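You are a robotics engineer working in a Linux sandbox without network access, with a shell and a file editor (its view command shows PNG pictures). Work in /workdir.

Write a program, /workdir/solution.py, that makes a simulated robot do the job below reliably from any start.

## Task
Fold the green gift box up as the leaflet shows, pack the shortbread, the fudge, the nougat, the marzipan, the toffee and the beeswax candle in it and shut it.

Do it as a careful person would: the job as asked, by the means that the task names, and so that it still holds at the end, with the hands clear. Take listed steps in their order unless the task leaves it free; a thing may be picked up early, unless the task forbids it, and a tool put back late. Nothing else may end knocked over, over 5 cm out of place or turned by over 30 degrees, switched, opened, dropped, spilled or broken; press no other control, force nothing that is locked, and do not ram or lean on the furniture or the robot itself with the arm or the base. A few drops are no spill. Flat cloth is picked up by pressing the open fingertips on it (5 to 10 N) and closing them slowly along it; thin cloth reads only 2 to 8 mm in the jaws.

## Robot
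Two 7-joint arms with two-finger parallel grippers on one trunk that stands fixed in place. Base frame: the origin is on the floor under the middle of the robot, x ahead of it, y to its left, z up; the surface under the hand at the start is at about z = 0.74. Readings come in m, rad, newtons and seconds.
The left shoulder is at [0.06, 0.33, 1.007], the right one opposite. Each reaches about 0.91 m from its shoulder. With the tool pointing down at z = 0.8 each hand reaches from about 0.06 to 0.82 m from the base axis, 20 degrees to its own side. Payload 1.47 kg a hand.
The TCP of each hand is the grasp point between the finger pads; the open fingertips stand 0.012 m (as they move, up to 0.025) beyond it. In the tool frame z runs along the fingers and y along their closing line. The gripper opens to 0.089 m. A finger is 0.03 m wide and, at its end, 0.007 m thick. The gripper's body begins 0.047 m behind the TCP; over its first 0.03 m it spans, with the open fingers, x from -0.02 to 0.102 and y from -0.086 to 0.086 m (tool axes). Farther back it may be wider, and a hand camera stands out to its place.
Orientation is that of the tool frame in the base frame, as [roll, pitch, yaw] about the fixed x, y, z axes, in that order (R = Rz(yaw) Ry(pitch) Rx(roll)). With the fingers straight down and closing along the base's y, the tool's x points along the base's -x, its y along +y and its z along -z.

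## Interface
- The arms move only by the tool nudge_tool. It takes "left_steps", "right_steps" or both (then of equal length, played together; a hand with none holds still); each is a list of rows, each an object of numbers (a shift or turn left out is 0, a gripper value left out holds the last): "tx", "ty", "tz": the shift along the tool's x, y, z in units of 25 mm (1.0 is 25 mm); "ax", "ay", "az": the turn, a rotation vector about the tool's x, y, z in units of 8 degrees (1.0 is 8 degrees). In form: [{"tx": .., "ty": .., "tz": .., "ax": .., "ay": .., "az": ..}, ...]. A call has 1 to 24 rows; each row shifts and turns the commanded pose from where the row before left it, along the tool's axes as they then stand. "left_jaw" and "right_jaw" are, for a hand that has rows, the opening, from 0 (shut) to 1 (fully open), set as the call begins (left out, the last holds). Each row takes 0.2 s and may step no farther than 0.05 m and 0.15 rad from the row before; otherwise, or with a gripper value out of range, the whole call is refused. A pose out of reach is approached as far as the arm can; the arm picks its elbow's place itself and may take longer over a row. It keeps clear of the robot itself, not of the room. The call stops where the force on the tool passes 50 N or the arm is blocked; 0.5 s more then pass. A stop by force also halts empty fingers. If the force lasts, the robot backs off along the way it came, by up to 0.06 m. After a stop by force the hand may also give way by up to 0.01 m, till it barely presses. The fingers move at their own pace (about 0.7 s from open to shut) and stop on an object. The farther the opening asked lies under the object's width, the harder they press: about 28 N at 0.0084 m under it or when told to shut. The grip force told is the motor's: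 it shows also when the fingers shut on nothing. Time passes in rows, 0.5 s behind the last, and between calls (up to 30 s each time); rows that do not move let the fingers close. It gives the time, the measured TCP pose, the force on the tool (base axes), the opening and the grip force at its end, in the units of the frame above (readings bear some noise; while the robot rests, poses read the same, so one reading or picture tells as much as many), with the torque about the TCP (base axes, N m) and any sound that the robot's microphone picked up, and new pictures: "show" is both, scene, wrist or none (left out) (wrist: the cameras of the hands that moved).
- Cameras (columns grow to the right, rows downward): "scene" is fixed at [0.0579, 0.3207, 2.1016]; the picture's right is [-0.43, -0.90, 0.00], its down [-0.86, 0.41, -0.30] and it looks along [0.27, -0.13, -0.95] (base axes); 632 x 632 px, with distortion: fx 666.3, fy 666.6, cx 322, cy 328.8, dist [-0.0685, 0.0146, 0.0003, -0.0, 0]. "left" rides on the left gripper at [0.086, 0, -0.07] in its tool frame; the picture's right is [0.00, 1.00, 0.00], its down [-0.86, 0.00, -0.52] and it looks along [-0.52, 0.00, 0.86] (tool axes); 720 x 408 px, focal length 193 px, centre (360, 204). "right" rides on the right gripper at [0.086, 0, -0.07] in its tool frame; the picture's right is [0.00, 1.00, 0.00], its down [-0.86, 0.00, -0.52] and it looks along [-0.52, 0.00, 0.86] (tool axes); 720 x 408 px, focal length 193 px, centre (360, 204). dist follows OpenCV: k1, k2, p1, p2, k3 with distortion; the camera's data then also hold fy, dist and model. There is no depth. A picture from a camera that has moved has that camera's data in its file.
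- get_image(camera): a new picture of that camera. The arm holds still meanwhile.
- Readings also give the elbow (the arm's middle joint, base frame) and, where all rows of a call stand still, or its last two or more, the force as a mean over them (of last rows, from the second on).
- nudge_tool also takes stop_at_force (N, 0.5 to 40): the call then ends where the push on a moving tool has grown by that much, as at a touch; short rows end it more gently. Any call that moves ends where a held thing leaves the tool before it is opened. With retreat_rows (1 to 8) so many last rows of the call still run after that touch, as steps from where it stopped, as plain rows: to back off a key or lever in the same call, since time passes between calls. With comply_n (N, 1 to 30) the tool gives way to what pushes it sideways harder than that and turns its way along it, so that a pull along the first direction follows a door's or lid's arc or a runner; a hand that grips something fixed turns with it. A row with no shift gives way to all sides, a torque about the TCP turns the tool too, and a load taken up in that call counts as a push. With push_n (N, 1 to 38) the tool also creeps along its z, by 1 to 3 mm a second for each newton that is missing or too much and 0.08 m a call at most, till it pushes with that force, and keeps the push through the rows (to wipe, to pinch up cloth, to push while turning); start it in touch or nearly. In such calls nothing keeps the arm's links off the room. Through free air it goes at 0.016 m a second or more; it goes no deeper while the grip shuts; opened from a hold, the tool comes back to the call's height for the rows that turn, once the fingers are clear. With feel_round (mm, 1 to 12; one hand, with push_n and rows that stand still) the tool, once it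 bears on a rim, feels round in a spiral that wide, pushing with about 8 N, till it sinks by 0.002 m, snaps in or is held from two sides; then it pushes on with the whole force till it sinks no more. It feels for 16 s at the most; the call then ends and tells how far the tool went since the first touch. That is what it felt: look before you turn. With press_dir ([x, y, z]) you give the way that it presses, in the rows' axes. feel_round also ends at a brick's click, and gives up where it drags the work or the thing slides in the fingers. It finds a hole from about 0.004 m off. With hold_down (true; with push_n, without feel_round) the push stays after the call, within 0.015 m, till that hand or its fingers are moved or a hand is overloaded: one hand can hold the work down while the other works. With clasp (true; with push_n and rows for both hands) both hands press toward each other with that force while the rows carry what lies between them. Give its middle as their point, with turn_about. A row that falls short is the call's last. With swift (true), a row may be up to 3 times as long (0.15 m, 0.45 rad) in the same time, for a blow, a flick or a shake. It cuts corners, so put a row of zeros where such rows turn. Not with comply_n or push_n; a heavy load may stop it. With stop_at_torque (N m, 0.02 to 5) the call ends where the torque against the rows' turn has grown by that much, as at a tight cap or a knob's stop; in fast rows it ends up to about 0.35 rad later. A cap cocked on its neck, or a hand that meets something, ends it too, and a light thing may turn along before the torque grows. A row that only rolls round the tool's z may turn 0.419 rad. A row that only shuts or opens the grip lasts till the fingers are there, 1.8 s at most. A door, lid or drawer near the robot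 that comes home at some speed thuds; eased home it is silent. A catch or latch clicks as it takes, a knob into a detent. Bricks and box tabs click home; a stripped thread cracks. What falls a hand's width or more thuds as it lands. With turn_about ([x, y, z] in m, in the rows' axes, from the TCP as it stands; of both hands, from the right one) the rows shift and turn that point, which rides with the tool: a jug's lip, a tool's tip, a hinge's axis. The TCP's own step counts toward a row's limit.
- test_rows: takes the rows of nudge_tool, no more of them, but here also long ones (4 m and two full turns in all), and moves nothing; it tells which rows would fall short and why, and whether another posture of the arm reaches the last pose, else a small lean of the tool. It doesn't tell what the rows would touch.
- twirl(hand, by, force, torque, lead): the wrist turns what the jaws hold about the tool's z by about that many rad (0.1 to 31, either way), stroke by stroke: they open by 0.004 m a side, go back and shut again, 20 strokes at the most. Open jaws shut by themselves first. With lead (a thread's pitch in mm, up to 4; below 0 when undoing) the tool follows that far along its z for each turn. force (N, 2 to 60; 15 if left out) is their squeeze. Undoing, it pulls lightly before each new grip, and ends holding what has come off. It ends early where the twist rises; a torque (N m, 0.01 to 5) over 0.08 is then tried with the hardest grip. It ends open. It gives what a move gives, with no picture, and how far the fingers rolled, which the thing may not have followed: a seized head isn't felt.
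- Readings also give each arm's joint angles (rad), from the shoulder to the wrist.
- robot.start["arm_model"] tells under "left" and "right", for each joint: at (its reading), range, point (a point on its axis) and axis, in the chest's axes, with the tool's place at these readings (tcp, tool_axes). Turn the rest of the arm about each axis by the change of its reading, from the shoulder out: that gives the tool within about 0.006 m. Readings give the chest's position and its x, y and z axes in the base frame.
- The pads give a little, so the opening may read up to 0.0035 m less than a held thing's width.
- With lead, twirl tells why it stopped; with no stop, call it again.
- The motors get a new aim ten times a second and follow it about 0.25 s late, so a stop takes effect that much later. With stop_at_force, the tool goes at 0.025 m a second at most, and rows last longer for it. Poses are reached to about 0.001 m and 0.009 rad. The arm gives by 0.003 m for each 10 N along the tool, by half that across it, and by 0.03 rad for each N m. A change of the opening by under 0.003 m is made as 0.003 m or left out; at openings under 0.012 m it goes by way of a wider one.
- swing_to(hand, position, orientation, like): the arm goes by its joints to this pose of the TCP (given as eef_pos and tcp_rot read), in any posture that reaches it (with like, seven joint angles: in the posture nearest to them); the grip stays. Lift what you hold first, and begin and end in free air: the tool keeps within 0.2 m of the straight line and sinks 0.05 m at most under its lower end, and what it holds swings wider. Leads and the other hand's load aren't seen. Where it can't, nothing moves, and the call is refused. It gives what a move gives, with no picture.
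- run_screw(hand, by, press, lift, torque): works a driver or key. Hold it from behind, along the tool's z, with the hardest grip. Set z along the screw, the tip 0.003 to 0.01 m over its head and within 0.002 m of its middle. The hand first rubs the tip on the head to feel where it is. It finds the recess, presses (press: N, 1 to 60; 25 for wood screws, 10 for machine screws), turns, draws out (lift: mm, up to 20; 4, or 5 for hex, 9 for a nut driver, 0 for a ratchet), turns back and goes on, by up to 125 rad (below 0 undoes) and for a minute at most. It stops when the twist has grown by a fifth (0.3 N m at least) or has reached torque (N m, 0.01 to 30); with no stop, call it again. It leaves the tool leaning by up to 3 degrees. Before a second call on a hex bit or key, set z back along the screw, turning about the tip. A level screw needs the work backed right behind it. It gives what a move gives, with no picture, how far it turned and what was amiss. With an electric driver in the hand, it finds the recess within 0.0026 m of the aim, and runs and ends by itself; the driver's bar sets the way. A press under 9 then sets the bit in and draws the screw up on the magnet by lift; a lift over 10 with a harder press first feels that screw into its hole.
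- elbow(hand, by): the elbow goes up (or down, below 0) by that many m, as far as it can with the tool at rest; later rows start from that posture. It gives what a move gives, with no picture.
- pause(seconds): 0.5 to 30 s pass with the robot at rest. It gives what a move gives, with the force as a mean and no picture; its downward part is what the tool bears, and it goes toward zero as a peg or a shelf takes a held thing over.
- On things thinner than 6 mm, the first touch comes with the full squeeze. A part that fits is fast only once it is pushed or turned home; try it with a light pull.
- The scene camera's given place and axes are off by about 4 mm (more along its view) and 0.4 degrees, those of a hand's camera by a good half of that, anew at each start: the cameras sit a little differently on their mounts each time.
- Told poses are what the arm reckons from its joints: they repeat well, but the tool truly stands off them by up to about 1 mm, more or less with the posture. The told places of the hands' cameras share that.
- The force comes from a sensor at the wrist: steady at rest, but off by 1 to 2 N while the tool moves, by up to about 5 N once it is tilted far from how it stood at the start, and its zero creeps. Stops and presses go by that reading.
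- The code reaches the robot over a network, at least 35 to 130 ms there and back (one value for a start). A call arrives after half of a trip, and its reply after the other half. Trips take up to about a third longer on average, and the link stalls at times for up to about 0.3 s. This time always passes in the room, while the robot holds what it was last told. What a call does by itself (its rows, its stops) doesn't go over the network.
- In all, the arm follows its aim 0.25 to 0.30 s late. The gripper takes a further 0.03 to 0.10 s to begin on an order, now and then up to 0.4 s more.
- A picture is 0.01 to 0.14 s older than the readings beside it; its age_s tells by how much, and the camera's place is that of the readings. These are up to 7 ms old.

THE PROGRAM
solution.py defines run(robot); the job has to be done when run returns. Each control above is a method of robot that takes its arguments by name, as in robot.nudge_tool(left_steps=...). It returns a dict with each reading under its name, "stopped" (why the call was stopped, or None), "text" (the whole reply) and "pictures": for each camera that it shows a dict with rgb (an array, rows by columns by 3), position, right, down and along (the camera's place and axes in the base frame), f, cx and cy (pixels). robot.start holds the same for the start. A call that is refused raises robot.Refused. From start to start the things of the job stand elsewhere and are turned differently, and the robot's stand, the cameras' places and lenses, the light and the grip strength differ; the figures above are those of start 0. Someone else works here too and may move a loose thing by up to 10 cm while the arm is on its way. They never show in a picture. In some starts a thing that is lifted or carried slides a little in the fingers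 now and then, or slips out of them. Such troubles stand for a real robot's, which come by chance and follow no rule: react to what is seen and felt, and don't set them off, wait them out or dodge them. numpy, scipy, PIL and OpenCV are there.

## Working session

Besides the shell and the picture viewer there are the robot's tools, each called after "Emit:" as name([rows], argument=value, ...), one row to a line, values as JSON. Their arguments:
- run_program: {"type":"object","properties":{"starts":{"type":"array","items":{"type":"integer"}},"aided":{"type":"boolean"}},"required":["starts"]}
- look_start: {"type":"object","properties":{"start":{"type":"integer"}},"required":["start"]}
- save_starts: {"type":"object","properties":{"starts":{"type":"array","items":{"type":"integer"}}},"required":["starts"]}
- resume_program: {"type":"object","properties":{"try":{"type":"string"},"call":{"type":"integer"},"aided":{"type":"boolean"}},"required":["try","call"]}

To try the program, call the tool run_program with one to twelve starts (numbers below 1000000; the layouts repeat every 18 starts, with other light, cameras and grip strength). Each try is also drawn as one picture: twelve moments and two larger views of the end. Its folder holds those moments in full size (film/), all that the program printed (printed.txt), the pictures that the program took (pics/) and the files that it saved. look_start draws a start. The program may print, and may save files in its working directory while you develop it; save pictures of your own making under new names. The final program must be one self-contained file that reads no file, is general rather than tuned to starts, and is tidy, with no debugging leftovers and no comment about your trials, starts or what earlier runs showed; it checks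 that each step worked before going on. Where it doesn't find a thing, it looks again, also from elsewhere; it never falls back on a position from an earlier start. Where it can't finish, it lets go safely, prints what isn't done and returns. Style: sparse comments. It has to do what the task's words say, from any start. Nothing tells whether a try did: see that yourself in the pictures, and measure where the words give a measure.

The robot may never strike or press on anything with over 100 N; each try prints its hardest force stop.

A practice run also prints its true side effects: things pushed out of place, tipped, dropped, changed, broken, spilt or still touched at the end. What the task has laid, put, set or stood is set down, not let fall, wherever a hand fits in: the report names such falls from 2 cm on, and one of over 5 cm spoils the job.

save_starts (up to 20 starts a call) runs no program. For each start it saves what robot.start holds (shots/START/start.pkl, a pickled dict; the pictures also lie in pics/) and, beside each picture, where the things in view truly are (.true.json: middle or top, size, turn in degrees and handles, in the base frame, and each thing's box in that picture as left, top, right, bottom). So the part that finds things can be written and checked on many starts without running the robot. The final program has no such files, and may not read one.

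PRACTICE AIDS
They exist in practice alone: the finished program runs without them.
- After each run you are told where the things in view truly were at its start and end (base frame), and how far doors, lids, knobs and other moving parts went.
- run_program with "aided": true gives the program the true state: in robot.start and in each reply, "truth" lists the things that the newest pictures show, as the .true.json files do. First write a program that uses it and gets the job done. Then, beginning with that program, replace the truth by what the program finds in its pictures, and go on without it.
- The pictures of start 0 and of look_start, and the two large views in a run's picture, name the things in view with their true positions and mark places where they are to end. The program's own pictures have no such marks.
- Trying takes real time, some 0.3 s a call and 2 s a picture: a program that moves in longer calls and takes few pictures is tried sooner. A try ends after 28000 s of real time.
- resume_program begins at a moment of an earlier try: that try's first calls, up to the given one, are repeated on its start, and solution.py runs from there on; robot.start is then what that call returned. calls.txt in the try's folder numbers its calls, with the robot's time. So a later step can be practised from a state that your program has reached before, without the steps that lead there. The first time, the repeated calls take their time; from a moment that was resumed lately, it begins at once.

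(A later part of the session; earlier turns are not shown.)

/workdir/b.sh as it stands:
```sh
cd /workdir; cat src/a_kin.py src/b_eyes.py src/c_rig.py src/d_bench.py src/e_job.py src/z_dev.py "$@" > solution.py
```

```bash
cd /workdir; sh b.sh; python -m py_compile solution.py && echo ok; df -h /workdir | tail -1; du -sh runs
```

```text
ok
/dev/vda        252G  7.0G   75G   9% /
5.4G	runs
```

Emit:
run_program(starts=[92,100,120,121,122,123,124,125,128,129,136,143], aided=true)

```text
start 92: the program ran to its end; ended at 818 s after 491 calls; force stops 0; side effects: none; picture: runs/057_start92/film.png
truly, at the start (base frame, m): green gift box middle [0.363, 0.218, 0.741], turned 9.0 degrees; shortbread middle [0.418, -0.008, 0.75], turned -18.0 degrees; green gift box inside top [0.363, 0.22, 0.743], turned 9.0 degrees; fudge middle [0.33, -0.045, 0.75], turned 142.0 degrees; nougat middle [0.365, -0.179, 0.75], turned -70.0 degrees; marzipan middle [0.43, -0.073, 0.749], turned -168.0 degrees; toffee middle [0.435, -0.15, 0.749], turned -155.0 degrees; beeswax candle middle [0.281, -0.147, 0.75], turned 12.0 degrees; orange flat plug middle [0.437, -0.225, 0.745], turned -90.0 degrees; orange round plug middle [0.438, -0.271, 0.746], turned -90.0 degrees; orange charging lead middle [0.338, -0.249, 0.742]; red flat plug middle [0.438, -0.325, 0.745], turned -90.0 degrees; red round plug middle [0.439, -0.371, 0.746], turned -90.0 degrees; red charging lead middle [0.339, -0.349, 0.742]; green gift box front wall middle [0.38, 0.119, 0.741], turned to -0.0 degrees (shut 90.0, open 0.0); green gift box wall top middle [0.384, 0.092, 0.741], turned to -0.0 degrees (shut 90.0, open 0.0)
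truly, at the end (base frame, m): orange charging lead middle [0.338, -0.249, 0.742]; orange round plug middle [0.438, -0.271, 0.746], turned -90.0 degrees; orange flat plug middle [0.437, -0.225, 0.745], turned -90.0 degrees; red charging lead middle [0.339, -0.349, 0.742]; red flat plug middle [0.438, -0.325, 0.745], turned -90.0 degrees; red round plug middle [0.439, -0.371, 0.746], turned -90.0 degrees; yellow flat plug middle [0.439, -0.425, 0.745], turned -90.0 degrees; green gift box wall top middle [0.428, 0.051, 0.79], turned to 87.4 degrees (shut 90.0, open 0.0); green gift box front wall middle [0.429, 0.048, 0.766], turned to 89.4 degrees (shut 90.0, open 0.0); green gift box inner wall middle [0.427, 0.055, 0.766], turned to 91.7 degrees (shut 90.0, open 0.0); green gift box lid flap middle [0.427, 0.059, 0.771], turned to 87.4 degrees (shut 90.0, open 0.0); green gift box back wall middle [0.399, 0.199, 0.766], turned to 87.3 degrees (shut 90.0, open 0.0); green gift box right back ear middle [0.468, 0.209, 0.766], turned to 89.4 degrees (shut 90.0, open 0.0); green gift box right front ear middle [0.494, 0.064, 0.766], turned to 89.6 degrees (shut 90.0, open 0.0); brushroll leaflet middle [0.672, -0.061, 0.873], turned 90.0 degrees; green gift box left side middle [0.319, 0.104, 0.766], turned to 89.2 degrees (shut 90.0, open 0.0)
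truly, parts that move: green gift box front wall turns from 90 (shut) to 0 (open) degrees: -0 at the start, -0 to 90.7 on the way, 89.4 at the end; green gift box wall top turns from 90 (shut) to 0 (open) degrees: -0 at the start, -0 to 88.2 on the way, 87.4 at the end; green gift box inner wall turns from 90 (shut) to 0 (open) degrees: -0 at the start, -0 to 127.3 on the way, 91.7 at the end; green gift box left front ear turns from 90 (shut) to 0 (open) degrees: -0 at the start, -70.9 to 158.2 on the way, 89.6 at the end; green gift box right front ear turns from 90 (shut) to 0 (open) degrees: -0 at the start, -70.2 to 157.9 on the way, 89.6 at the end; green gift box right back ear turns from 90 (shut) to 0 (open) degrees: 0 at the start, -70.1 to 172 on the way, 89.4 at the end; green gift box right side turns from 90 (shut) to 0 (open) degrees: 0 at the start, 0 to 158.4 on the way, 89.2 at the end; green gift box back wall turns from 90 (shut) to 0 (open) degrees: -0 at the start, -0.1 to 90.5 on the way, 87.3 at the end

start 100: the program ran to its end; ended at 774 s after 491 calls; force stops 0; side effects: none; picture: runs/057_start100/film.png
truly, at the start (base frame, m): green gift box middle [0.367, 0.178, 0.741], turned -4.0 degrees; shortbread middle [0.367, -0.261, 0.75], turned 132.0 degrees; green gift box inside top [0.368, 0.18, 0.743], turned -4.0 degrees; fudge middle [0.27, -0.115, 0.75], turned 99.0 degrees; nougat middle [0.416, -0.073, 0.75], turned -156.0 degrees; marzipan middle [0.339, -0.072, 0.749], turned -76.0 degrees; toffee middle [0.464, -0.201, 0.749], turned 78.0 degrees; beeswax candle middle [0.246, -0.261, 0.75], turned -135.0 degrees; brushroll leaflet middle [0.65, -0.192, 0.873], turned 89.0 degrees; green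 gift box right side middle [0.488, 0.169, 0.741], turned to 0.0 degrees (shut 90.0, open 0.0); green gift box right front ear middle [0.48, 0.067, 0.741], turned to -0.0 degrees (shut 90.0, open 0.0); green gift box front wall middle [0.36, 0.077, 0.741], turned to -0.0 degrees (shut 90.0, open 0.0); green gift box wall top middle [0.358, 0.05, 0.741], turned to -0.0 degrees (shut 90.0, open 0.0); green gift box inner wall middle [0.357, 0.023, 0.741], turned to 0.0 degrees (shut 90.0, open 0.0); orange flat plug middle [0.412, -0.351, 0.745], turned -91.0 degrees; green gift box right back ear middle [0.495, 0.269, 0.741], turned to 0.0 degrees (shut 90.0, open 0.0)
truly, at the end (base frame, m): green gift box middle [0.406, 0.073, 0.741], turned 8.0 degrees; orange flat plug middle [0.412, -0.351, 0.745], turned -91.0 degrees; orange charging lead middle [0.313, -0.373, 0.742]; orange round plug middle [0.412, -0.397, 0.746], turned -91.0 degrees; red flat plug middle [0.411, -0.451, 0.745], turned -91.0 degrees; green gift box wall top middle [0.416, 0.0, 0.79], turned to 88.5 degrees (shut 90.0, open 0.0); red charging lead middle [0.311, -0.473, 0.742]; green gift box front wall middle [0.417, -0.003, 0.766], turned to 89.4 degrees (shut 90.0, open 0.0); green gift box inner wall middle [0.415, 0.004, 0.766], turned to 90.6 degrees (shut 90.0, open 0.0); green gift box lid flap middle [0.415, 0.008, 0.771], turned to 87.2 degrees (shut 90.0, open 0.0); red round plug middle [0.41, -0.497, 0.746], turned -91.0 degrees; brushroll leaflet middle [0.65, -0.192, 0.873], turned 89.0 degrees; green gift box right front ear middle [0.483, 0.01, 0.766], turned to 89.6 degrees (shut 90.0, open 0.0); green gift box left side middle [0.31, 0.059, 0.766], turned to 89.2 degrees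 (shut 90.0, open 0.0); green gift box left lid wing middle [0.315, 0.064, 0.772], turned to 93.0 degrees (shut 90.0, open 0.0); yellow flat plug middle [0.409, -0.551, 0.745], turned -91.0 degrees
truly, parts that move: green gift box right side turns from 90 (shut) to 0 (open) degrees: 0 at the start, 0 to 159.2 on the way, 89.2 at the end; green gift box right front ear turns from 90 (shut) to 0 (open) degrees: -0 at the start, -72.7 to 160.1 on the way, 89.6 at the end; green gift box front wall turns from 90 (shut) to 0 (open) degrees: -0 at the start, -0 to 90.6 on the way, 89.4 at the end; green gift box wall top turns from 90 (shut) to 0 (open) degrees: -0 at the start, -0 to 88.7 on the way, 88.5 at the end; green gift box inner wall turns from 90 (shut) to 0 (open) degrees: 0 at the start, 0 to 127.8 on the way, 90.6 at the end; green gift box right back ear turns from 90 (shut) to 0 (open) degrees: 0 at the start, -72.7 to 172 on the way, 89.4 at the end; green gift box right lid wing turns from 90 (shut) to 0 (open) degrees: 0 at the start, 0 to 166.1 on the way, 93.7 at the end; green gift box back wall turns from 90 (shut) to 0 (open) degrees: -0 at the start, -0.1 to 90.5 on the way, 87.3 at the end

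start 120: the program ran to its end; ended at 746 s after 496 calls; force stops 0; side effects: none; picture: runs/057_start120/film.png
truly, at the start (base frame, m): green gift box middle [0.497, 0.208, 0.741], turned -12.0 degrees; shortbread middle [0.459, -0.217, 0.75], turned -113.0 degrees; green gift box inside top [0.498, 0.209, 0.743], turned -12.0 degrees; fudge middle [0.636, -0.121, 0.75], turned -25.0 degrees; nougat middle [0.522, -0.073, 0.75], turned 42.0 degrees; marzipan middle [0.622, -0.041, 0.749], turned 75.0 degrees; toffee middle [0.447, -0.083, 0.749], turned -173.0 degrees; beeswax candle middle [0.578, -0.196, 0.75], turned 88.0 degrees; green gift box right side middle [0.615, 0.183, 0.741], turned to 0.0 degrees (shut 90.0, open 0.0); green gift box front wall middle [0.477, 0.109, 0.741], turned to -0.0 degrees (shut 90.0, open 0.0); green gift box right front ear middle [0.594, 0.083, 0.741], turned to -0.0 degrees (shut 90.0, open 0.0); green gift box back wall middle [0.518, 0.306, 0.741], turned to -0.0 degrees (shut 90.0, open 0.0); green gift box right back ear middle [0.636, 0.281, 0.741], turned to 0.0 degrees (shut 90.0, open 0.0); orange charging lead middle [0.499, -0.336, 0.742]; green gift box wall top middle [0.471, 0.082, 0.741], turned to -0.0 degrees (shut 90.0, open 0.0); green gift box inner wall middle [0.466, 0.056, 0.741], turned to -0.0 degrees (shut 90.0, open 0.0)
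truly, at the end (base frame, m): green gift box middle [0.475, 0.064, 0.741], turned 7.0 degrees; orange charging lead middle [0.499, -0.336, 0.742]; green gift box wall top middle [0.484, -0.009, 0.79], turned to 87.9 degrees (shut 90.0, open 0.0); red charging lead middle [0.508, -0.436, 0.742]; orange flat plug middle [0.595, -0.304, 0.745], turned -85.0 degrees; green gift box front wall middle [0.485, -0.012, 0.766], turned to 89.4 degrees (shut 90.0, open 0.0); green gift box inner wall middle [0.484, -0.005, 0.766], turned to 91.3 degrees (shut 90.0, open 0.0); green gift box lid flap middle [0.483, 0.0, 0.771], turned to 87.4 degrees (shut 90.0, open 0.0); orange round plug middle [0.6, -0.35, 0.746], turned -85.0 degrees; green gift box left side middle [0.379, 0.052, 0.766], turned to 89.2 degrees (shut 90.0, open 0.0); green gift box left lid wing middle [0.384, 0.057, 0.772], turned to 93.3 degrees (shut 90.0, open 0.0); red flat plug middle [0.604, -0.404, 0.745], turned -85.0 degrees; green gift box right front ear middle [0.551, 0.0, 0.766], turned to 89.6 degrees (shut 90.0, open 0.0); green gift box lid middle [0.474, 0.071, 0.79], turned to 92.1 degrees (shut 90.0, open 0.0); red round plug middle [0.609, -0.449, 0.746], turned -85.0 degrees; yellow flat plug middle [0.614, -0.503, 0.745], turned -85.0 degrees
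truly, parts that move: green gift box right side turns from 90 (shut) to 0 (open) degrees: 0 at the start, 0 to 157.3 on the way, 89.2 at the end; green gift box front wall turns from 90 (shut) to 0 (open) degrees: -0 at the start, -0 to 90.6 on the way, 89.4 at the end; green gift box right front ear turns from 90 (shut) to 0 (open) degrees: -0 at the start, -66 to 157.9 on the way, 89.6 at the end; green gift box back wall turns from 90 (shut) to 0 (open) degrees: -0 at the start, -0.1 to 90.5 on the way, 87.3 at the end; green gift box right back ear turns from 90 (shut) to 0 (open) degrees: 0 at the start, -66 to 172 on the way, 89.4 at the end; green gift box wall top turns from 90 (shut) to 0 (open) degrees: -0 at the start, -0 to 88.8 on the way, 87.9 at the end; green gift box inner wall turns from 90 (shut) to 0 (open) degrees: -0 at the start, -0 to 125.3 on the way, 91.3 at the end; green gift box left back ear turns from 90 (shut) to 0 (open) degrees: 0 at the start, -70.6 to 171.7 on the way, 89.4 at the end

start 121: the program ran to its end; ended at 776 s after 496 calls; force stops 0; side effects: none; picture: runs/057_start121/film.png
truly, at the start (base frame, m): green gift box middle [0.426, 0.218, 0.741], turned 33.0 degrees; shortbread middle [0.474, -0.091, 0.75], turned -49.0 degrees; green gift box inside top [0.425, 0.219, 0.743], turned 33.0 degrees; fudge middle [0.443, -0.168, 0.75], turned -14.0 degrees; nougat middle [0.389, -0.022, 0.75], turned -4.0 degrees; marzipan middle [0.366, -0.129, 0.749], turned -66.0 degrees; toffee middle [0.516, -0.004, 0.749], turned 85.0 degrees; beeswax candle middle [0.554, -0.142, 0.75], turned 58.0 degrees; orange charging lead middle [0.42, -0.311, 0.742]; orange flat plug middle [0.517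, -0.28, 0.745], turned -85.0 degrees; green gift box front wall middle [0.481, 0.133, 0.741], turned to -0.0 degrees (shut 90.0, open 0.0); green gift box left side middle [0.325, 0.152, 0.741], turned to -0.0 degrees (shut 90.0, open 0.0); green gift box back wall middle [0.372, 0.302, 0.741], turned to -0.0 degrees (shut 90.0, open 0.0); green gift box wall top middle [0.496, 0.11, 0.741], turned to -0.0 degrees (shut 90.0, open 0.0); orange round plug middle [0.521, -0.326, 0.746], turned -85.0 degrees; green gift box left front ear middle [0.381, 0.066, 0.741], turned to -0.0 degrees (shut 90.0, open 0.0)
truly, at the end (base frame, m): green gift box middle [0.449, 0.108, 0.741], turned 10.0 degrees; orange charging lead middle [0.42, -0.311, 0.742]; orange flat plug middle [0.517, -0.28, 0.745], turned -85.0 degrees; red charging lead middle [0.428, -0.411, 0.742]; orange round plug middle [0.521, -0.326, 0.746], turned -85.0 degrees; red flat plug middle [0.525, -0.38, 0.745], turned -85.0 degrees; red round plug middle [0.529, -0.425, 0.746], turned -85.0 degrees; green gift box wall top middle [0.462, 0.035, 0.79], turned to 87.6 degrees (shut 90.0, open 0.0); green gift box front wall middle [0.462, 0.032, 0.766], turned to 89.4 degrees (shut 90.0, open 0.0); yellow flat plug middle [0.533, -0.479, 0.745], turned -85.0 degrees; green gift box inner wall middle [0.461, 0.039, 0.766], turned to 91.6 degrees (shut 90.0, open 0.0); green gift box lid flap middle [0.46, 0.044, 0.771], turned to 87.3 degrees (shut 90.0, open 0.0); green gift box left side middle [0.353, 0.091, 0.766], turned to 89.3 degrees (shut 90.0, open 0.0); green gift box right front ear middle [0.528, 0.047, 0.766], turned to 89.6 degrees (shut 90.0, open 0.0); green gift box left lid wing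 middle [0.358, 0.096, 0.772], turned to 92.3 degrees (shut 90.0, open 0.0); green gift box back wall middle [0.435, 0.184, 0.766], turned to 87.3 degrees (shut 90.0, open 0.0)
truly, parts that move: green gift box front wall turns from 90 (shut) to 0 (open) degrees: -0 at the start, -0 to 90.6 on the way, 89.4 at the end; green gift box left side turns from 90 (shut) to 0 (open) degrees: -0 at the start, -0 to 159.8 on the way, 89.3 at the end; green gift box back wall turns from 90 (shut) to 0 (open) degrees: -0 at the start, -0.1 to 90.5 on the way, 87.3 at the end; green gift box wall top turns from 90 (shut) to 0 (open) degrees: -0 at the start, -0 to 88.5 on the way, 87.6 at the end; green gift box left front ear turns from 90 (shut) to 0 (open) degrees: -0 at the start, -74.8 to 158.7 on the way, 89.6 at the end; green gift box right back ear turns from 90 (shut) to 0 (open) degrees: 0 at the start, -68.4 to 172 on the way, 89.4 at the end; green gift box right side turns from 90 (shut) to 0 (open) degrees: 0 at the start, 0 to 157.8 on the way, 89.2 at the end; green gift box right lid wing turns from 90 (shut) to 0 (open) degrees: 0 at the start, 0 to 166.9 on the way, 92.6 at the end

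start 122: the program ran to its end; ended at 746 s after 494 calls; force stops 0; side effects: none; picture: runs/057_start122/film.png
truly, at the start (base frame, m): green gift box middle [0.477, 0.208, 0.741], turned -7.0 degrees; shortbread middle [0.353, -0.007, 0.75], turned -55.0 degrees; green gift box inside top [0.477, 0.21, 0.743], turned -7.0 degrees; fudge middle [0.455, -0.045, 0.75], turned -44.0 degrees; nougat middle [0.361, -0.09, 0.75], turned -2.0 degrees; marzipan middle [0.393, -0.211, 0.749], turned 175.0 degrees; toffee middle [0.495, -0.186, 0.749], turned -158.0 degrees; beeswax candle middle [0.574, -0.012, 0.75], turned -28.0 degrees; orange flat plug middle [0.492, -0.277, 0.745], turned -91.0 degrees; orange round plug middle [0.491, -0.323, 0.746], turned -91.0 degrees; orange charging lead middle [0.392, -0.298, 0.742]; red flat plug middle [0.49, -0.377, 0.745], turned -91.0 degrees; green gift box front wall middle [0.464, 0.108, 0.741], turned to -0.0 degrees (shut 90.0, open 0.0); green gift box wall top middle [0.461, 0.081, 0.741], turned to -0.0 degrees (shut 90.0, open 0.0); green gift box left front ear middle [0.344, 0.122, 0.741], turned to -0.0 degrees (shut 90.0, open 0.0); green gift box left side middle [0.357, 0.223, 0.741], turned to -0.0 degrees (shut 90.0, open 0.0)
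truly, at the end (base frame, m): green gift box middle [0.472, 0.102, 0.741], turned 8.0 degrees; orange charging lead middle [0.392, -0.298, 0.742]; orange flat plug middle [0.492, -0.277, 0.745], turned -91.0 degrees; orange round plug middle [0.491, -0.323, 0.746], turned -91.0 degrees; red charging lead middle [0.391, -0.398, 0.742]; red flat plug middle [0.49, -0.377, 0.745], turned -91.0 degrees; red round plug middle [0.489, -0.423, 0.746], turned -91.0 degrees; yellow flat plug middle [0.488, -0.477, 0.745], turned -91.0 degrees; green gift box wall top middle [0.482, 0.03, 0.79], turned to 87.2 degrees (shut 90.0, open 0.0); green gift box front wall middle [0.483, 0.026, 0.766], turned to 89.4 degrees (shut 90.0, open 0.0); green gift box inner wall middle [0.482, 0.033, 0.766], turned to 92.0 degrees (shut 90.0, open 0.0); green gift box lid flap middle [0.481, 0.038, 0.771], turned to 87.3 degrees (shut 90.0, open 0.0); green gift box left side middle [0.376, 0.089, 0.766], turned to 89.1 degrees (shut 90.0, open 0.0); green gift box left lid wing middle [0.382, 0.094, 0.772], turned to 93.6 degrees (shut 90.0, open 0.0); green gift box right front ear middle [0.549, 0.039, 0.766], turned to 89.6 degrees (shut 90.0, open 0.0); green gift box back wall middle [0.462, 0.179, 0.766], turned to 87.3 degrees (shut 90.0, open 0.0)
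truly, parts that move: green gift box front wall turns from 90 (shut) to 0 (open) degrees: -0 at the start, -0 to 90.9 on the way, 89.4 at the end; green gift box wall top turns from 90 (shut) to 0 (open) degrees: -0 at the start, -0 to 88.2 on the way, 87.2 at the end; green gift box left front ear turns from 90 (shut) to 0 (open) degrees: -0 at the start, -70.8 to 159.2 on the way, 89.6 at the end; green gift box left side turns from 90 (shut) to 0 (open) degrees: -0 at the start, -0 to 158.5 on the way, 89.1 at the end; green gift box inner wall turns from 90 (shut) to 0 (open) degrees: -0 at the start, -0.3 to 126 on the way, 92 at the end; green gift box back wall turns from 90 (shut) to 0 (open) degrees: -0 at the start, -0.1 to 90.5 on the way, 87.3 at the end; green gift box left back ear turns from 90 (shut) to 0 (open) degrees: 0 at the start, -70.8 to 172 on the way, 89.4 at the end; green gift box lid turns from 90 (shut) to 0 (open) degrees: 0 at the start, 0 to 92.2 on the way, 92.2 at the end

start 123: the program ran to its end; ended at 802 s after 503 calls; force stops 0; side effects: none; picture: runs/057_start123/film.png
truly, at the start (base frame, m): green gift box middle [0.452, 0.079, 0.741], turned -24.0 degrees; shortbread middle [0.416, -0.241, 0.75], turned 169.0 degrees; green gift box inside top [0.452, 0.081, 0.743], turned -24.0 degrees; fudge middle [0.328, -0.165, 0.75], turned 46.0 degrees; nougat middle [0.376, -0.299, 0.75], turned 12.0 degrees; marzipan middle [0.474, -0.158, 0.749], turned 22.0 degrees; toffee middle [0.498, -0.289, 0.749], turned -83.0 degrees; beeswax candle middle [0.548, -0.173, 0.75], turned 122.0 degrees; green gift box front wall middle [0.411, -0.013, 0.741], turned to -0.0 degrees (shut 90.0, open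 0.0); green gift box right side middle [0.562, 0.031, 0.741], turned to 0.0 degrees (shut 90.0, open 0.0); green gift box wall top middle [0.4, -0.038, 0.741], turned to -0.0 degrees (shut 90.0, open 0.0); green gift box back wall middle [0.492, 0.172, 0.741], turned to -0.0 degrees (shut 90.0, open 0.0); green gift box right front ear middle [0.521, -0.063, 0.741], turned to -0.0 degrees (shut 90.0, open 0.0); green gift box inner wall middle [0.389, -0.062, 0.741], turned to -0.0 degrees (shut 90.0, open 0.0); green gift box left side middle [0.341, 0.128, 0.741], turned to -0.0 degrees (shut 90.0, open 0.0); green gift box right back ear middle [0.602, 0.123, 0.741], turned to 0.0 degrees (shut 90.0, open 0.0)
truly, at the end (base frame, m): green gift box middle [0.452, 0.042, 0.741], turned 7.0 degrees; orange charging lead middle [0.348, -0.421, 0.742]; orange flat plug middle [0.448, -0.405, 0.745], turned -94.0 degrees; green gift box wall top middle [0.461, -0.031, 0.79], turned to 87.7 degrees (shut 90.0, open 0.0); orange round plug middle [0.445, -0.451, 0.746], turned -94.0 degrees; green gift box front wall middle [0.461, -0.034, 0.766], turned to 89.4 degrees (shut 90.0, open 0.0); green gift box inner wall middle [0.46, -0.027, 0.766], turned to 91.4 degrees (shut 90.0, open 0.0); green gift box lid flap middle [0.46, -0.022, 0.771], turned to 87.4 degrees (shut 90.0, open 0.0); green gift box left side middle [0.355, 0.031, 0.766], turned to 89.2 degrees (shut 90.0, open 0.0); green gift box left lid wing middle [0.361, 0.035, 0.772], turned to 94.2 degrees (shut 90.0, open 0.0); green gift box right front ear middle [0.528, -0.022, 0.766], turned to 89.6 degrees (shut 90.0, open 0.0); red flat plug middle [0.441, -0.505, 0.745], turned -94.0 degrees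; red charging lead middle [0.341, -0.521, 0.742]; green gift box lid middle [0.451, 0.05, 0.79], turned to 92.1 degrees (shut 90.0, open 0.0); brushroll leaflet middle [0.695, -0.261, 0.873], turned 86.0 degrees; red round plug middle [0.438, -0.551, 0.746], turned -94.0 degrees
truly, parts that move: green gift box front wall turns from 90 (shut) to 0 (open) degrees: -0 at the start, -0 to 90.6 on the way, 89.4 at the end; green gift box right side turns from 90 (shut) to 0 (open) degrees: 0 at the start, 0 to 158.1 on the way, 89.2 at the end; green gift box wall top turns from 90 (shut) to 0 (open) degrees: -0 at the start, -0 to 88.4 on the way, 87.7 at the end; green gift box back wall turns from 90 (shut) to 0 (open) degrees: -0 at the start, -0.1 to 90.5 on the way, 87.3 at the end; green gift box right front ear turns from 90 (shut) to 0 (open) degrees: -0 at the start, -69.1 to 155.8 on the way, 89.6 at the end; green gift box inner wall turns from 90 (shut) to 0 (open) degrees: -0 at the start, -0 to 125.8 on the way, 91.4 at the end; green gift box left side turns from 90 (shut) to 0 (open) degrees: -0 at the start, -0 to 159 on the way, 89.2 at the end; green gift box right back ear turns from 90 (shut) to 0 (open) degrees: 0 at the start, -69.1 to 172 on the way, 89.4 at the end

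start 124: the program ran to its end; ended at 765 s after 501 calls; force stops 1, the hardest at 72 N; side effects: none; picture: runs/057_start124/film.png
truly, at the start (base frame, m): green gift box middle [0.551, 0.208, 0.741], turned 0.0 degrees; shortbread middle [0.464, -0.029, 0.75], turned 80.0 degrees; green gift box inside top [0.551, 0.21, 0.743], turned 0.0 degrees; fudge middle [0.589, -0.153, 0.75], turned 135.0 degrees; nougat middle [0.405, -0.154, 0.75], turned 107.0 degrees; marzipan middle [0.493, -0.173, 0.749], turned 4.0 degrees; toffee middle [0.613, -0.02, 0.749], turned -144.0 degrees; beeswax candle middle [0.538, 0.0, 0.75], turned -54.0 degrees; green gift box left front ear middle [0.432, 0.105, 0.741], turned to -0.0 degrees (shut 90.0, open 0.0); green gift box left side middle [0.431, 0.207, 0.741], turned to -0.0 degrees (shut 90.0, open 0.0); green gift box front wall middle [0.552, 0.107, 0.741], turned to -0.0 degrees (shut 90.0, open 0.0); green gift box wall top middle [0.552, 0.08, 0.741], turned to -0.0 degrees (shut 90.0, open 0.0); green gift box inner wall middle [0.552, 0.053, 0.741], turned to 0.0 degrees (shut 90.0, open 0.0); green gift box left back ear middle [0.43, 0.308, 0.741], turned to 0.0 degrees (shut 90.0, open 0.0); green gift box back wall middle [0.551, 0.309, 0.741], turned to 0.0 degrees (shut 90.0, open 0.0); green gift box right front ear middle [0.673, 0.107, 0.741], turned to -0.0 degrees (shut 90.0, open 0.0)
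truly, at the end (base frame, m): orange charging lead middle [0.413, -0.294, 0.742]; red charging lead middle [0.403, -0.394, 0.742]; orange flat plug middle [0.513, -0.281, 0.745], turned -96.0 degrees; orange round plug middle [0.509, -0.327, 0.746], turned -96.0 degrees; red flat plug middle [0.504, -0.381, 0.745], turned -96.0 degrees; red round plug middle [0.499, -0.427, 0.746], turned -96.0 degrees; yellow flat plug middle [0.494, -0.48, 0.745], turned -96.0 degrees; green gift box wall top middle [0.52, 0.046, 0.79], turned to 87.9 degrees (shut 90.0, open 0.0); green gift box front wall middle [0.521, 0.043, 0.766], turned to 89.4 degrees (shut 90.0, open 0.0); green gift box inner wall middle [0.52, 0.05, 0.766], turned to 91.3 degrees (shut 90.0, open 0.0); green gift box lid flap middle [0.52, 0.054, 0.771], turned to 87.4 degrees (shut 90.0, open 0.0); green gift box back wall middle [0.505, 0.197, 0.766], turned to 87.3 degrees (shut 90.0, open 0.0); green gift box left side middle [0.417, 0.11, 0.766], turned to 89.2 degrees (shut 90.0, open 0.0); green gift box left lid wing middle [0.422, 0.114, 0.772], turned to 92.6 degrees (shut 90.0, open 0.0); green gift box right front ear middle [0.588, 0.053, 0.766], turned to 89.6 degrees (shut 90.0, open 0.0); green gift box right back ear middle [0.575, 0.199, 0.766], turned to 89.4 degrees (shut 90.0, open 0.0)
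truly, parts that move: green gift box left front ear turns from 90 (shut) to 0 (open) degrees: -0 at the start, -72 to 158.3 on the way, 89.6 at the end; green gift box left side turns from 90 (shut) to 0 (open) degrees: -0 at the start, -0 to 158.9 on the way, 89.2 at the end; green gift box front wall turns from 90 (shut) to 0 (open) degrees: -0 at the start, -0 to 90.8 on the way, 89.4 at the end; green gift box wall top turns from 90 (shut) to 0 (open) degrees: -0 at the start, -0 to 88.6 on the way, 87.9 at the end; green gift box inner wall turns from 90 (shut) to 0 (open) degrees: 0 at the start, 0 to 125.2 on the way, 91.3 at the end; green gift box left back ear turns from 90 (shut) to 0 (open) degrees: 0 at the start, -72 to 172 on the way, 89.4 at the end; green gift box back wall turns from 90 (shut) to 0 (open) degrees: 0 at the start, -0.1 to 90.5 on the way, 87.3 at the end; green gift box right front ear turns from 90 (shut) to 0 (open) degrees: -0 at the start, -68.5 to 158.3 on the way, 89.6 at the end

start 125: the program ran to its end; ended at 857 s after 534 calls; force stops 0; side effects: none; picture: runs/057_start125/film.png
truly, at the start (base frame, m): green gift box middle [0.4, 0.229, 0.741], turned 2.0 degrees; shortbread middle [0.398, -0.234, 0.75], turned 108.0 degrees; green gift box inside top [0.4, 0.23, 0.743], turned 2.0 degrees; fudge middle [0.319, -0.107, 0.75], turned -61.0 degrees; nougat middle [0.514, -0.124, 0.75], turned 62.0 degrees; marzipan middle [0.348, -0.012, 0.749], turned 172.0 degrees; toffee middle [0.322, -0.212, 0.749], turned 161.0 degrees; beeswax candle middle [0.395, -0.095, 0.75], turned 140.0 degrees; orange flat plug middle [0.433, -0.292, 0.745], turned -89.0 degrees; green gift box right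 side middle [0.521, 0.233, 0.741], turned to 0.0 degrees (shut 90.0, open 0.0); green gift box right front ear middle [0.525, 0.131, 0.741], turned to -0.0 degrees (shut 90.0, open 0.0); orange round plug middle [0.434, -0.338, 0.746], turned -89.0 degrees; green gift box front wall middle [0.404, 0.128, 0.741], turned to -0.0 degrees (shut 90.0, open 0.0); brushroll leaflet middle [0.666, -0.126, 0.873], turned 91.0 degrees; green gift box wall top middle [0.405, 0.101, 0.741], turned to -0.0 degrees (shut 90.0, open 0.0); gift box leaflet middle [0.688, 0.32, 0.873], turned -89.0 degrees
truly, at the end (base frame, m): orange charging lead middle [0.334, -0.316, 0.742]; orange flat plug middle [0.433, -0.292, 0.745], turned -89.0 degrees; orange round plug middle [0.434, -0.338, 0.746], turned -89.0 degrees; red flat plug middle [0.435, -0.392, 0.745], turned -89.0 degrees; red charging lead middle [0.336, -0.417, 0.742]; red round plug middle [0.436, -0.438, 0.746], turned -89.0 degrees; yellow flat plug middle [0.437, -0.492, 0.745], turned -89.0 degrees; green gift box wall top middle [0.41, 0.033, 0.79], turned to 87.8 degrees (shut 90.0, open 0.0); green gift box front wall middle [0.41, 0.03, 0.766], turned to 89.4 degrees (shut 90.0, open 0.0); green gift box inner wall middle [0.409, 0.037, 0.766], turned to 91.3 degrees (shut 90.0, open 0.0); green gift box lid flap middle [0.409, 0.041, 0.771], turned to 87.3 degrees (shut 90.0, open 0.0); brushroll leaflet middle [0.666, -0.126, 0.873], turned 91.0 degrees; green gift box back wall middle [0.397, 0.184, 0.766], turned to 87.3 degrees (shut 90.0, open 0.0); green gift box left side middle [0.307, 0.098, 0.766], turned to 89.2 degrees (shut 90.0, open 0.0); green gift box left lid wing middle [0.312, 0.103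, 0.772], turned to 91.9 degrees (shut 90.0, open 0.0); green gift box lid middle [0.403, 0.113, 0.79], turned to 92.2 degrees (shut 90.0, open 0.0)
truly, parts that move: green gift box right side turns from 90 (shut) to 0 (open) degrees: 0 at the start, 0 to 158.6 on the way, 90.7 at the end; green gift box right front ear turns from 90 (shut) to 0 (open) degrees: -0 at the start, -70.9 to 157.4 on the way, 89.6 at the end; green gift box front wall turns from 90 (shut) to 0 (open) degrees: -0 at the start, -0 to 90.7 on the way, 89.4 at the end; green gift box wall top turns from 90 (shut) to 0 (open) degrees: -0 at the start, -0 to 88.5 on the way, 87.8 at the end; green gift box right back ear turns from 90 (shut) to 0 (open) degrees: 0 at the start, -70.8 to 172 on the way, 89.4 at the end; green gift box back wall turns from 90 (shut) to 0 (open) degrees: -0 at the start, -0.1 to 90.5 on the way, 87.3 at the end; green gift box right lid wing turns from 90 (shut) to 0 (open) degrees: 0 at the start, 0 to 165.8 on the way, 92.5 at the end; green gift box lid turns from 90 (shut) to 0 (open) degrees: 0 at the start, -0.3 to 92.2 on the way, 92.2 at the end

start 128: the program ran to its end; ended at 782 s after 485 calls; force stops 0; side effects: none; picture: runs/057_start128/film.png
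truly, at the start (base frame, m): green gift box middle [0.363, 0.218, 0.741], turned 9.0 degrees; shortbread middle [0.418, -0.008, 0.75], turned -18.0 degrees; green gift box inside top [0.363, 0.22, 0.743], turned 9.0 degrees; fudge middle [0.33, -0.045, 0.75], turned 142.0 degrees; nougat middle [0.365, -0.179, 0.75], turned -70.0 degrees; marzipan middle [0.43, -0.073, 0.749], turned -168.0 degrees; toffee middle [0.435, -0.15, 0.749], turned -155.0 degrees; beeswax candle middle [0.281, -0.147, 0.75], turned 12.0 degrees; orange round plug middle [0.438, -0.271, 0.746], turned -90.0 degrees; red flat plug middle [0.438, -0.325, 0.745], turned -90.0 degrees; orange flat plug middle [0.437, -0.225, 0.745], turned -90.0 degrees; red round plug middle [0.439, -0.371, 0.746], turned -90.0 degrees; orange charging lead middle [0.338, -0.249, 0.742]; red charging lead middle [0.339, -0.349, 0.742]; yellow flat plug middle [0.439, -0.425, 0.745], turned -90.0 degrees; green gift box front wall middle [0.38, 0.119, 0.741], turned to -0.0 degrees (shut 90.0, open 0.0)
truly, at the end (base frame, m): green gift box middle [0.412, 0.122, 0.741], turned 10.0 degrees; orange charging lead middle [0.338, -0.249, 0.742]; orange round plug middle [0.438, -0.271, 0.746], turned -90.0 degrees; orange flat plug middle [0.437, -0.225, 0.745], turned -90.0 degrees; red charging lead middle [0.339, -0.349, 0.742]; red flat plug middle [0.438, -0.325, 0.745], turned -90.0 degrees; red round plug middle [0.439, -0.371, 0.746], turned -90.0 degrees; yellow flat plug middle [0.439, -0.425, 0.745], turned -90.0 degrees; green gift box wall top middle [0.425, 0.05, 0.79], turned to 88.3 degrees (shut 90.0, open 0.0); green gift box front wall middle [0.425, 0.047, 0.766], turned to 89.4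 degrees (shut 90.0, open 0.0); green gift box inner wall middle [0.424, 0.054, 0.766], turned to 90.9 degrees (shut 90.0, open 0.0); green gift box lid flap middle [0.423, 0.058, 0.771], turned to 87.3 degrees (shut 90.0, open 0.0); green gift box back wall middle [0.398, 0.199, 0.766], turned to 87.3 degrees (shut 90.0, open 0.0); green gift box right front ear middle [0.491, 0.062, 0.766], turned to 89.6 degrees (shut 90.0, open 0.0); green gift box right back ear middle [0.468, 0.207, 0.766], turned to 89.4 degrees (shut 90.0, open 0.0); brushroll leaflet middle [0.672, -0.061, 0.873], turned 90.0 degrees
truly, parts that move: green gift box front wall turns from 90 (shut) to 0 (open) degrees: -0 at the start, -0 to 90.7 on the way, 89.4 at the end; green gift box right front ear turns from 90 (shut) to 0 (open) degrees: -0 at the start, -71.4 to 158.5 on the way, 89.6 at the end; green gift box right side turns from 90 (shut) to 0 (open) degrees: 0 at the start, 0 to 158.8 on the way, 89.2 at the end; green gift box wall top turns from 90 (shut) to 0 (open) degrees: -0 at the start, -0 to 88.8 on the way, 88.3 at the end; green gift box right back ear turns from 90 (shut) to 0 (open) degrees: 0 at the start, -71.4 to 172 on the way, 89.4 at the end; green gift box back wall turns from 90 (shut) to 0 (open) degrees: -0 at the start, -0.1 to 90.5 on the way, 87.3 at the end; green gift box right lid wing turns from 90 (shut) to 0 (open) degrees: 0 at the start, 0 to 167.5 on the way, 94.2 at the end; green gift box lid turns from 90 (shut) to 0 (open) degrees: 0 at the start, -0.1 to 92.2 on the way, 92.2 at the end

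start 129: the program ran to its end; ended at 788 s after 484 calls; force stops 0; side effects: none; picture: runs/057_start129/film.png
truly, at the start (base frame, m): green gift box middle [0.421, 0.12, 0.741], turned 6.0 degrees; shortbread middle [0.309, -0.157, 0.75], turned 174.0 degrees; green gift box inside top [0.421, 0.122, 0.743], turned 6.0 degrees; fudge middle [0.313, -0.075, 0.75], turned -84.0 degrees; nougat middle [0.259, -0.07, 0.75], turned -96.0 degrees; marzipan middle [0.376, -0.163, 0.749], turned 100.0 degrees; toffee middle [0.414, -0.238, 0.749], turned -97.0 degrees; beeswax candle middle [0.287, -0.229, 0.75], turned 101.0 degrees; orange flat plug middle [0.403, -0.343, 0.745], turned -95.0 degrees; orange round plug middle [0.4, -0.389, 0.746], turned -95.0 degrees; red flat plug middle [0.395, -0.443, 0.745], turned -95.0 degrees; orange charging lead middle [0.303, -0.358, 0.742]; red round plug middle [0.392, -0.488, 0.746], turned -95.0 degrees; brushroll leaflet middle [0.652, -0.2, 0.873], turned 85.0 degrees; green gift box right side middle [0.541, 0.132, 0.741], turned to 0.0 degrees (shut 90.0, open 0.0); green gift box right front ear middle [0.551, 0.031, 0.741], turned to -0.0 degrees (shut 90.0, open 0.0)
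truly, at the end (base frame, m): orange flat plug middle [0.403, -0.343, 0.745], turned -95.0 degrees; orange charging lead middle [0.303, -0.358, 0.742]; orange round plug middle [0.4, -0.389, 0.746], turned -95.0 degrees; red flat plug middle [0.395, -0.443, 0.745], turned -95.0 degrees; red charging lead middle [0.295, -0.458, 0.742]; green gift box wall top middle [0.443, -0.006, 0.79], turned to 90.0 degrees (shut 90.0, open 0.0); red round plug middle [0.392, -0.488, 0.746], turned -95.0 degrees; green gift box front wall middle [0.444, -0.009, 0.766], turned to 89.4 degrees (shut 90.0, open 0.0); green gift box inner wall middle [0.443, -0.002, 0.766], turned to 89.2 degrees (shut 90.0, open 0.0); green gift box lid flap middle [0.442, 0.002, 0.771], turned to 87.4 degrees (shut 90.0, open 0.0); brushroll leaflet middle [0.654, -0.201, 0.873], turned 85.0 degrees; green gift box right front ear middle [0.51, 0.003, 0.766], turned to 89.6 degrees (shut 90.0, open 0.0); green gift box left side middle [0.338, 0.054, 0.766], turned to 89.7 degrees (shut 90.0, open 0.0); yellow flat plug middle [0.387, -0.542, 0.745], turned -95.0 degrees; green gift box left lid wing middle [0.342, 0.058, 0.772], turned to 92.9 degrees (shut 90.0, open 0.0); green gift box lid middle [0.432, 0.074, 0.79], turned to 92.1 degrees (shut 90.0, open 0.0)
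truly, parts that move: green gift box right side turns from 90 (shut) to 0 (open) degrees: 0 at the start, 0 to 158.7 on the way, 89.7 at the end; green gift box right front ear turns from 90 (shut) to 0 (open) degrees: -0 at the start, -71.1 to 155.6 on the way, 89.6 at the end; green gift box front wall turns from 90 (shut) to 0 (open) degrees: -0 at the start, -0 to 91.1 on the way, 89.4 at the end; green gift box wall top turns from 90 (shut) to 0 (open) degrees: -0 at the start, -0 to 93.7 on the way, 90 at the end; green gift box right lid wing turns from 90 (shut) to 0 (open) degrees: 0 at the start, 0 to 165.7 on the way, 93.6 at the end; green gift box lid turns from 90 (shut) to 0 (open) degrees: 0 at the start, -0.1 to 92.1 on the way, 92.1 at the end; green gift box lid flap turns from 90 (shut) to 0 (open) degrees: 0 at the start, 0 to 101.5 on the way, 87.4 at the end; green gift box back wall turns from 90 (shut) to 0 (open) degrees: -0 at the start, -0.1 to 90.5 on the way, 87.3 at the end

start 136: the program ran to its end; ended at 814 s after 488 calls; force stops 1, the hardest at 50 N; side effects: none; picture: runs/057_start136/film.png
truly, at the start (base frame, m): green gift box middle [0.367, 0.178, 0.741], turned -4.0 degrees; shortbread middle [0.367, -0.261, 0.75], turned 132.0 degrees; green gift box inside top [0.368, 0.18, 0.743], turned -4.0 degrees; fudge middle [0.27, -0.115, 0.75], turned 99.0 degrees; nougat middle [0.416, -0.073, 0.75], turned -156.0 degrees; marzipan middle [0.339, -0.072, 0.749], turned -76.0 degrees; toffee middle [0.464, -0.201, 0.749], turned 78.0 degrees; beeswax candle middle [0.246, -0.261, 0.75], turned -135.0 degrees; orange flat plug middle [0.412, -0.351, 0.745], turned -91.0 degrees; brushroll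 leaflet middle [0.65, -0.192, 0.873], turned 89.0 degrees; orange round plug middle [0.412, -0.397, 0.746], turned -91.0 degrees; red flat plug middle [0.411, -0.451, 0.745], turned -91.0 degrees; green gift box right side middle [0.488, 0.169, 0.741], turned to 0.0 degrees (shut 90.0, open 0.0); orange charging lead middle [0.313, -0.373, 0.742]; gift box leaflet middle [0.658, 0.259, 0.873], turned -86.0 degrees; green gift box right front ear middle [0.48, 0.067, 0.741], turned to -0.0 degrees (shut 90.0, open 0.0)
truly, at the end (base frame, m): orange flat plug middle [0.412, -0.351, 0.745], turned -91.0 degrees; orange charging lead middle [0.313, -0.373, 0.742]; orange round plug middle [0.412, -0.397, 0.746], turned -91.0 degrees; red flat plug middle [0.411, -0.451, 0.745], turned -91.0 degrees; green gift box wall top middle [0.411, -0.005, 0.79], turned to 87.9 degrees (shut 90.0, open 0.0); red charging lead middle [0.311, -0.473, 0.742]; green gift box front wall middle [0.411, -0.009, 0.766], turned to 89.4 degrees (shut 90.0, open 0.0); green gift box inner wall middle [0.41, -0.001, 0.766], turned to 91.2 degrees (shut 90.0, open 0.0); green gift box lid flap middle [0.41, 0.003, 0.771], turned to 87.4 degrees (shut 90.0, open 0.0); red round plug middle [0.41, -0.497, 0.746], turned -91.0 degrees; brushroll leaflet middle [0.65, -0.192, 0.873], turned 89.0 degrees; green gift box right front ear middle [0.478, 0.004, 0.766], turned to 89.6 degrees (shut 90.0, open 0.0); green gift box left side middle [0.305, 0.054, 0.766], turned to 89.2 degrees (shut 90.0, open 0.0); green gift box left lid wing middle [0.31, 0.059, 0.772], turned to 93.5 degrees (shut 90.0, open 0.0); green gift box lid middle [0.4, 0.075, 0.79], turned to 92.1 degrees (shut 90.0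, open 0.0); yellow flat plug middle [0.409, -0.551, 0.745], turned -91.0 degrees
truly, parts that move: green gift box right side turns from 90 (shut) to 0 (open) degrees: 0 at the start, 0 to 158.3 on the way, 89.2 at the end; green gift box right front ear turns from 90 (shut) to 0 (open) degrees: -0 at the start, -70 to 156.9 on the way, 89.6 at the end; green gift box front wall turns from 90 (shut) to 0 (open) degrees: -0 at the start, -0 to 90.6 on the way, 89.4 at the end; green gift box right back ear turns from 90 (shut) to 0 (open) degrees: 0 at the start, -70 to 172 on the way, 89.4 at the end; green gift box right lid wing turns from 90 (shut) to 0 (open) degrees: 0 at the start, 0 to 166.6 on the way, 94.3 at the end; green gift box back wall turns from 90 (shut) to 0 (open) degrees: -0 at the start, -0.2 to 90.5 on the way, 87.3 at the end; green gift box lid turns from 90 (shut) to 0 (open) degrees: 0 at the start, 0 to 92.1 on the way, 92.1 at the end; green gift box left lid wing turns from 90 (shut) to 0 (open) degrees: 0 at the start, 0 to 166.7 on the way, 93.5 at the end

start 143: the program ran to its end; ended at 796 s after 517 calls; force stops 0; side effects: none; picture: runs/057_start143/film.png
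truly, at the start (base frame, m): green gift box middle [0.4, 0.229, 0.741], turned 2.0 degrees; shortbread middle [0.398, -0.234, 0.75], turned 108.0 degrees; green gift box inside top [0.4, 0.23, 0.743], turned 2.0 degrees; fudge middle [0.319, -0.107, 0.75], turned -61.0 degrees; nougat middle [0.514, -0.124, 0.75], turned 62.0 degrees; marzipan middle [0.348, -0.012, 0.749], turned 172.0 degrees; toffee middle [0.322, -0.212, 0.749], turned 161.0 degrees; beeswax candle middle [0.395, -0.095, 0.75], turned 140.0 degrees; brushroll leaflet middle [0.666, -0.126, 0.873], turned 91.0 degrees; orange flat plug middle [0.433, -0.292, 0.745], turned -89.0 degrees; orange round plug middle [0.434, -0.338, 0.746], turned -89.0 degrees; red flat plug middle [0.435, -0.392, 0.745], turned -89.0 degrees; orange charging lead middle [0.334, -0.316, 0.742]; red round plug middle [0.436, -0.438, 0.746], turned -89.0 degrees; green gift box front wall middle [0.404, 0.128, 0.741], turned to -0.0 degrees (shut 90.0, open 0.0); green gift box wall top middle [0.405, 0.101, 0.741], turned to -0.0 degrees (shut 90.0, open 0.0)
truly, at the end (base frame, m): orange charging lead middle [0.334, -0.316, 0.742]; orange flat plug middle [0.433, -0.292, 0.745], turned -89.0 degrees; orange round plug middle [0.434, -0.338, 0.746], turned -89.0 degrees; red flat plug middle [0.435, -0.392, 0.745], turned -89.0 degrees; red charging lead middle [0.336, -0.417, 0.742]; red round plug middle [0.436, -0.438, 0.746], turned -89.0 degrees; yellow flat plug middle [0.437, -0.492, 0.745], turned -89.0 degrees; green gift box wall top middle [0.417, 0.03, 0.79], turned to 87.7 degrees (shut 90.0, open 0.0); green gift box front wall middle [0.417, 0.027, 0.766], turned to 89.4 degrees (shut 90.0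, open 0.0); green gift box inner wall middle [0.416, 0.034, 0.766], turned to 91.4 degrees (shut 90.0, open 0.0); green gift box lid flap middle [0.416, 0.039, 0.771], turned to 87.3 degrees (shut 90.0, open 0.0); brushroll leaflet middle [0.666, -0.126, 0.873], turned 91.0 degrees; green gift box left side middle [0.315, 0.097, 0.766], turned to 89.2 degrees (shut 90.0, open 0.0); green gift box left lid wing middle [0.321, 0.101, 0.772], turned to 93.2 degrees (shut 90.0, open 0.0); green gift box back wall middle [0.406, 0.181, 0.766], turned to 87.3 degrees (shut 90.0, open 0.0); green gift box lid middle [0.411, 0.111, 0.79], turned to 92.2 degrees (shut 90.0, open 0.0)
truly, parts that move: green gift box front wall turns from 90 (shut) to 0 (open) degrees: -0 at the start, -0 to 90.6 on the way, 89.4 at the end; green gift box wall top turns from 90 (shut) to 0 (open) degrees: -0 at the start, -0 to 88.8 on the way, 87.7 at the end; green gift box right side turns from 90 (shut) to 0 (open) degrees: 0 at the start, 0 to 158.2 on the way, 91.1 at the end; green gift box back wall turns from 90 (shut) to 0 (open) degrees: -0 at the start, -0 to 90.5 on the way, 87.3 at the end; green gift box inner wall turns from 90 (shut) to 0 (open) degrees: -0 at the start, -0.1 to 129.4 on the way, 91.4 at the end; green gift box right back ear turns from 90 (shut) to 0 (open) degrees: 0 at the start, -69.4 to 172 on the way, 89.5 at the end; green gift box right lid wing turns from 90 (shut) to 0 (open) degrees: 0 at the start, 0 to 167.1 on the way, 93.7 at the end; green gift box lid turns from 90 (shut) to 0 (open) degrees: 0 at the start, -0.4 to 92.2 on the way, 92.2 at the end
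```

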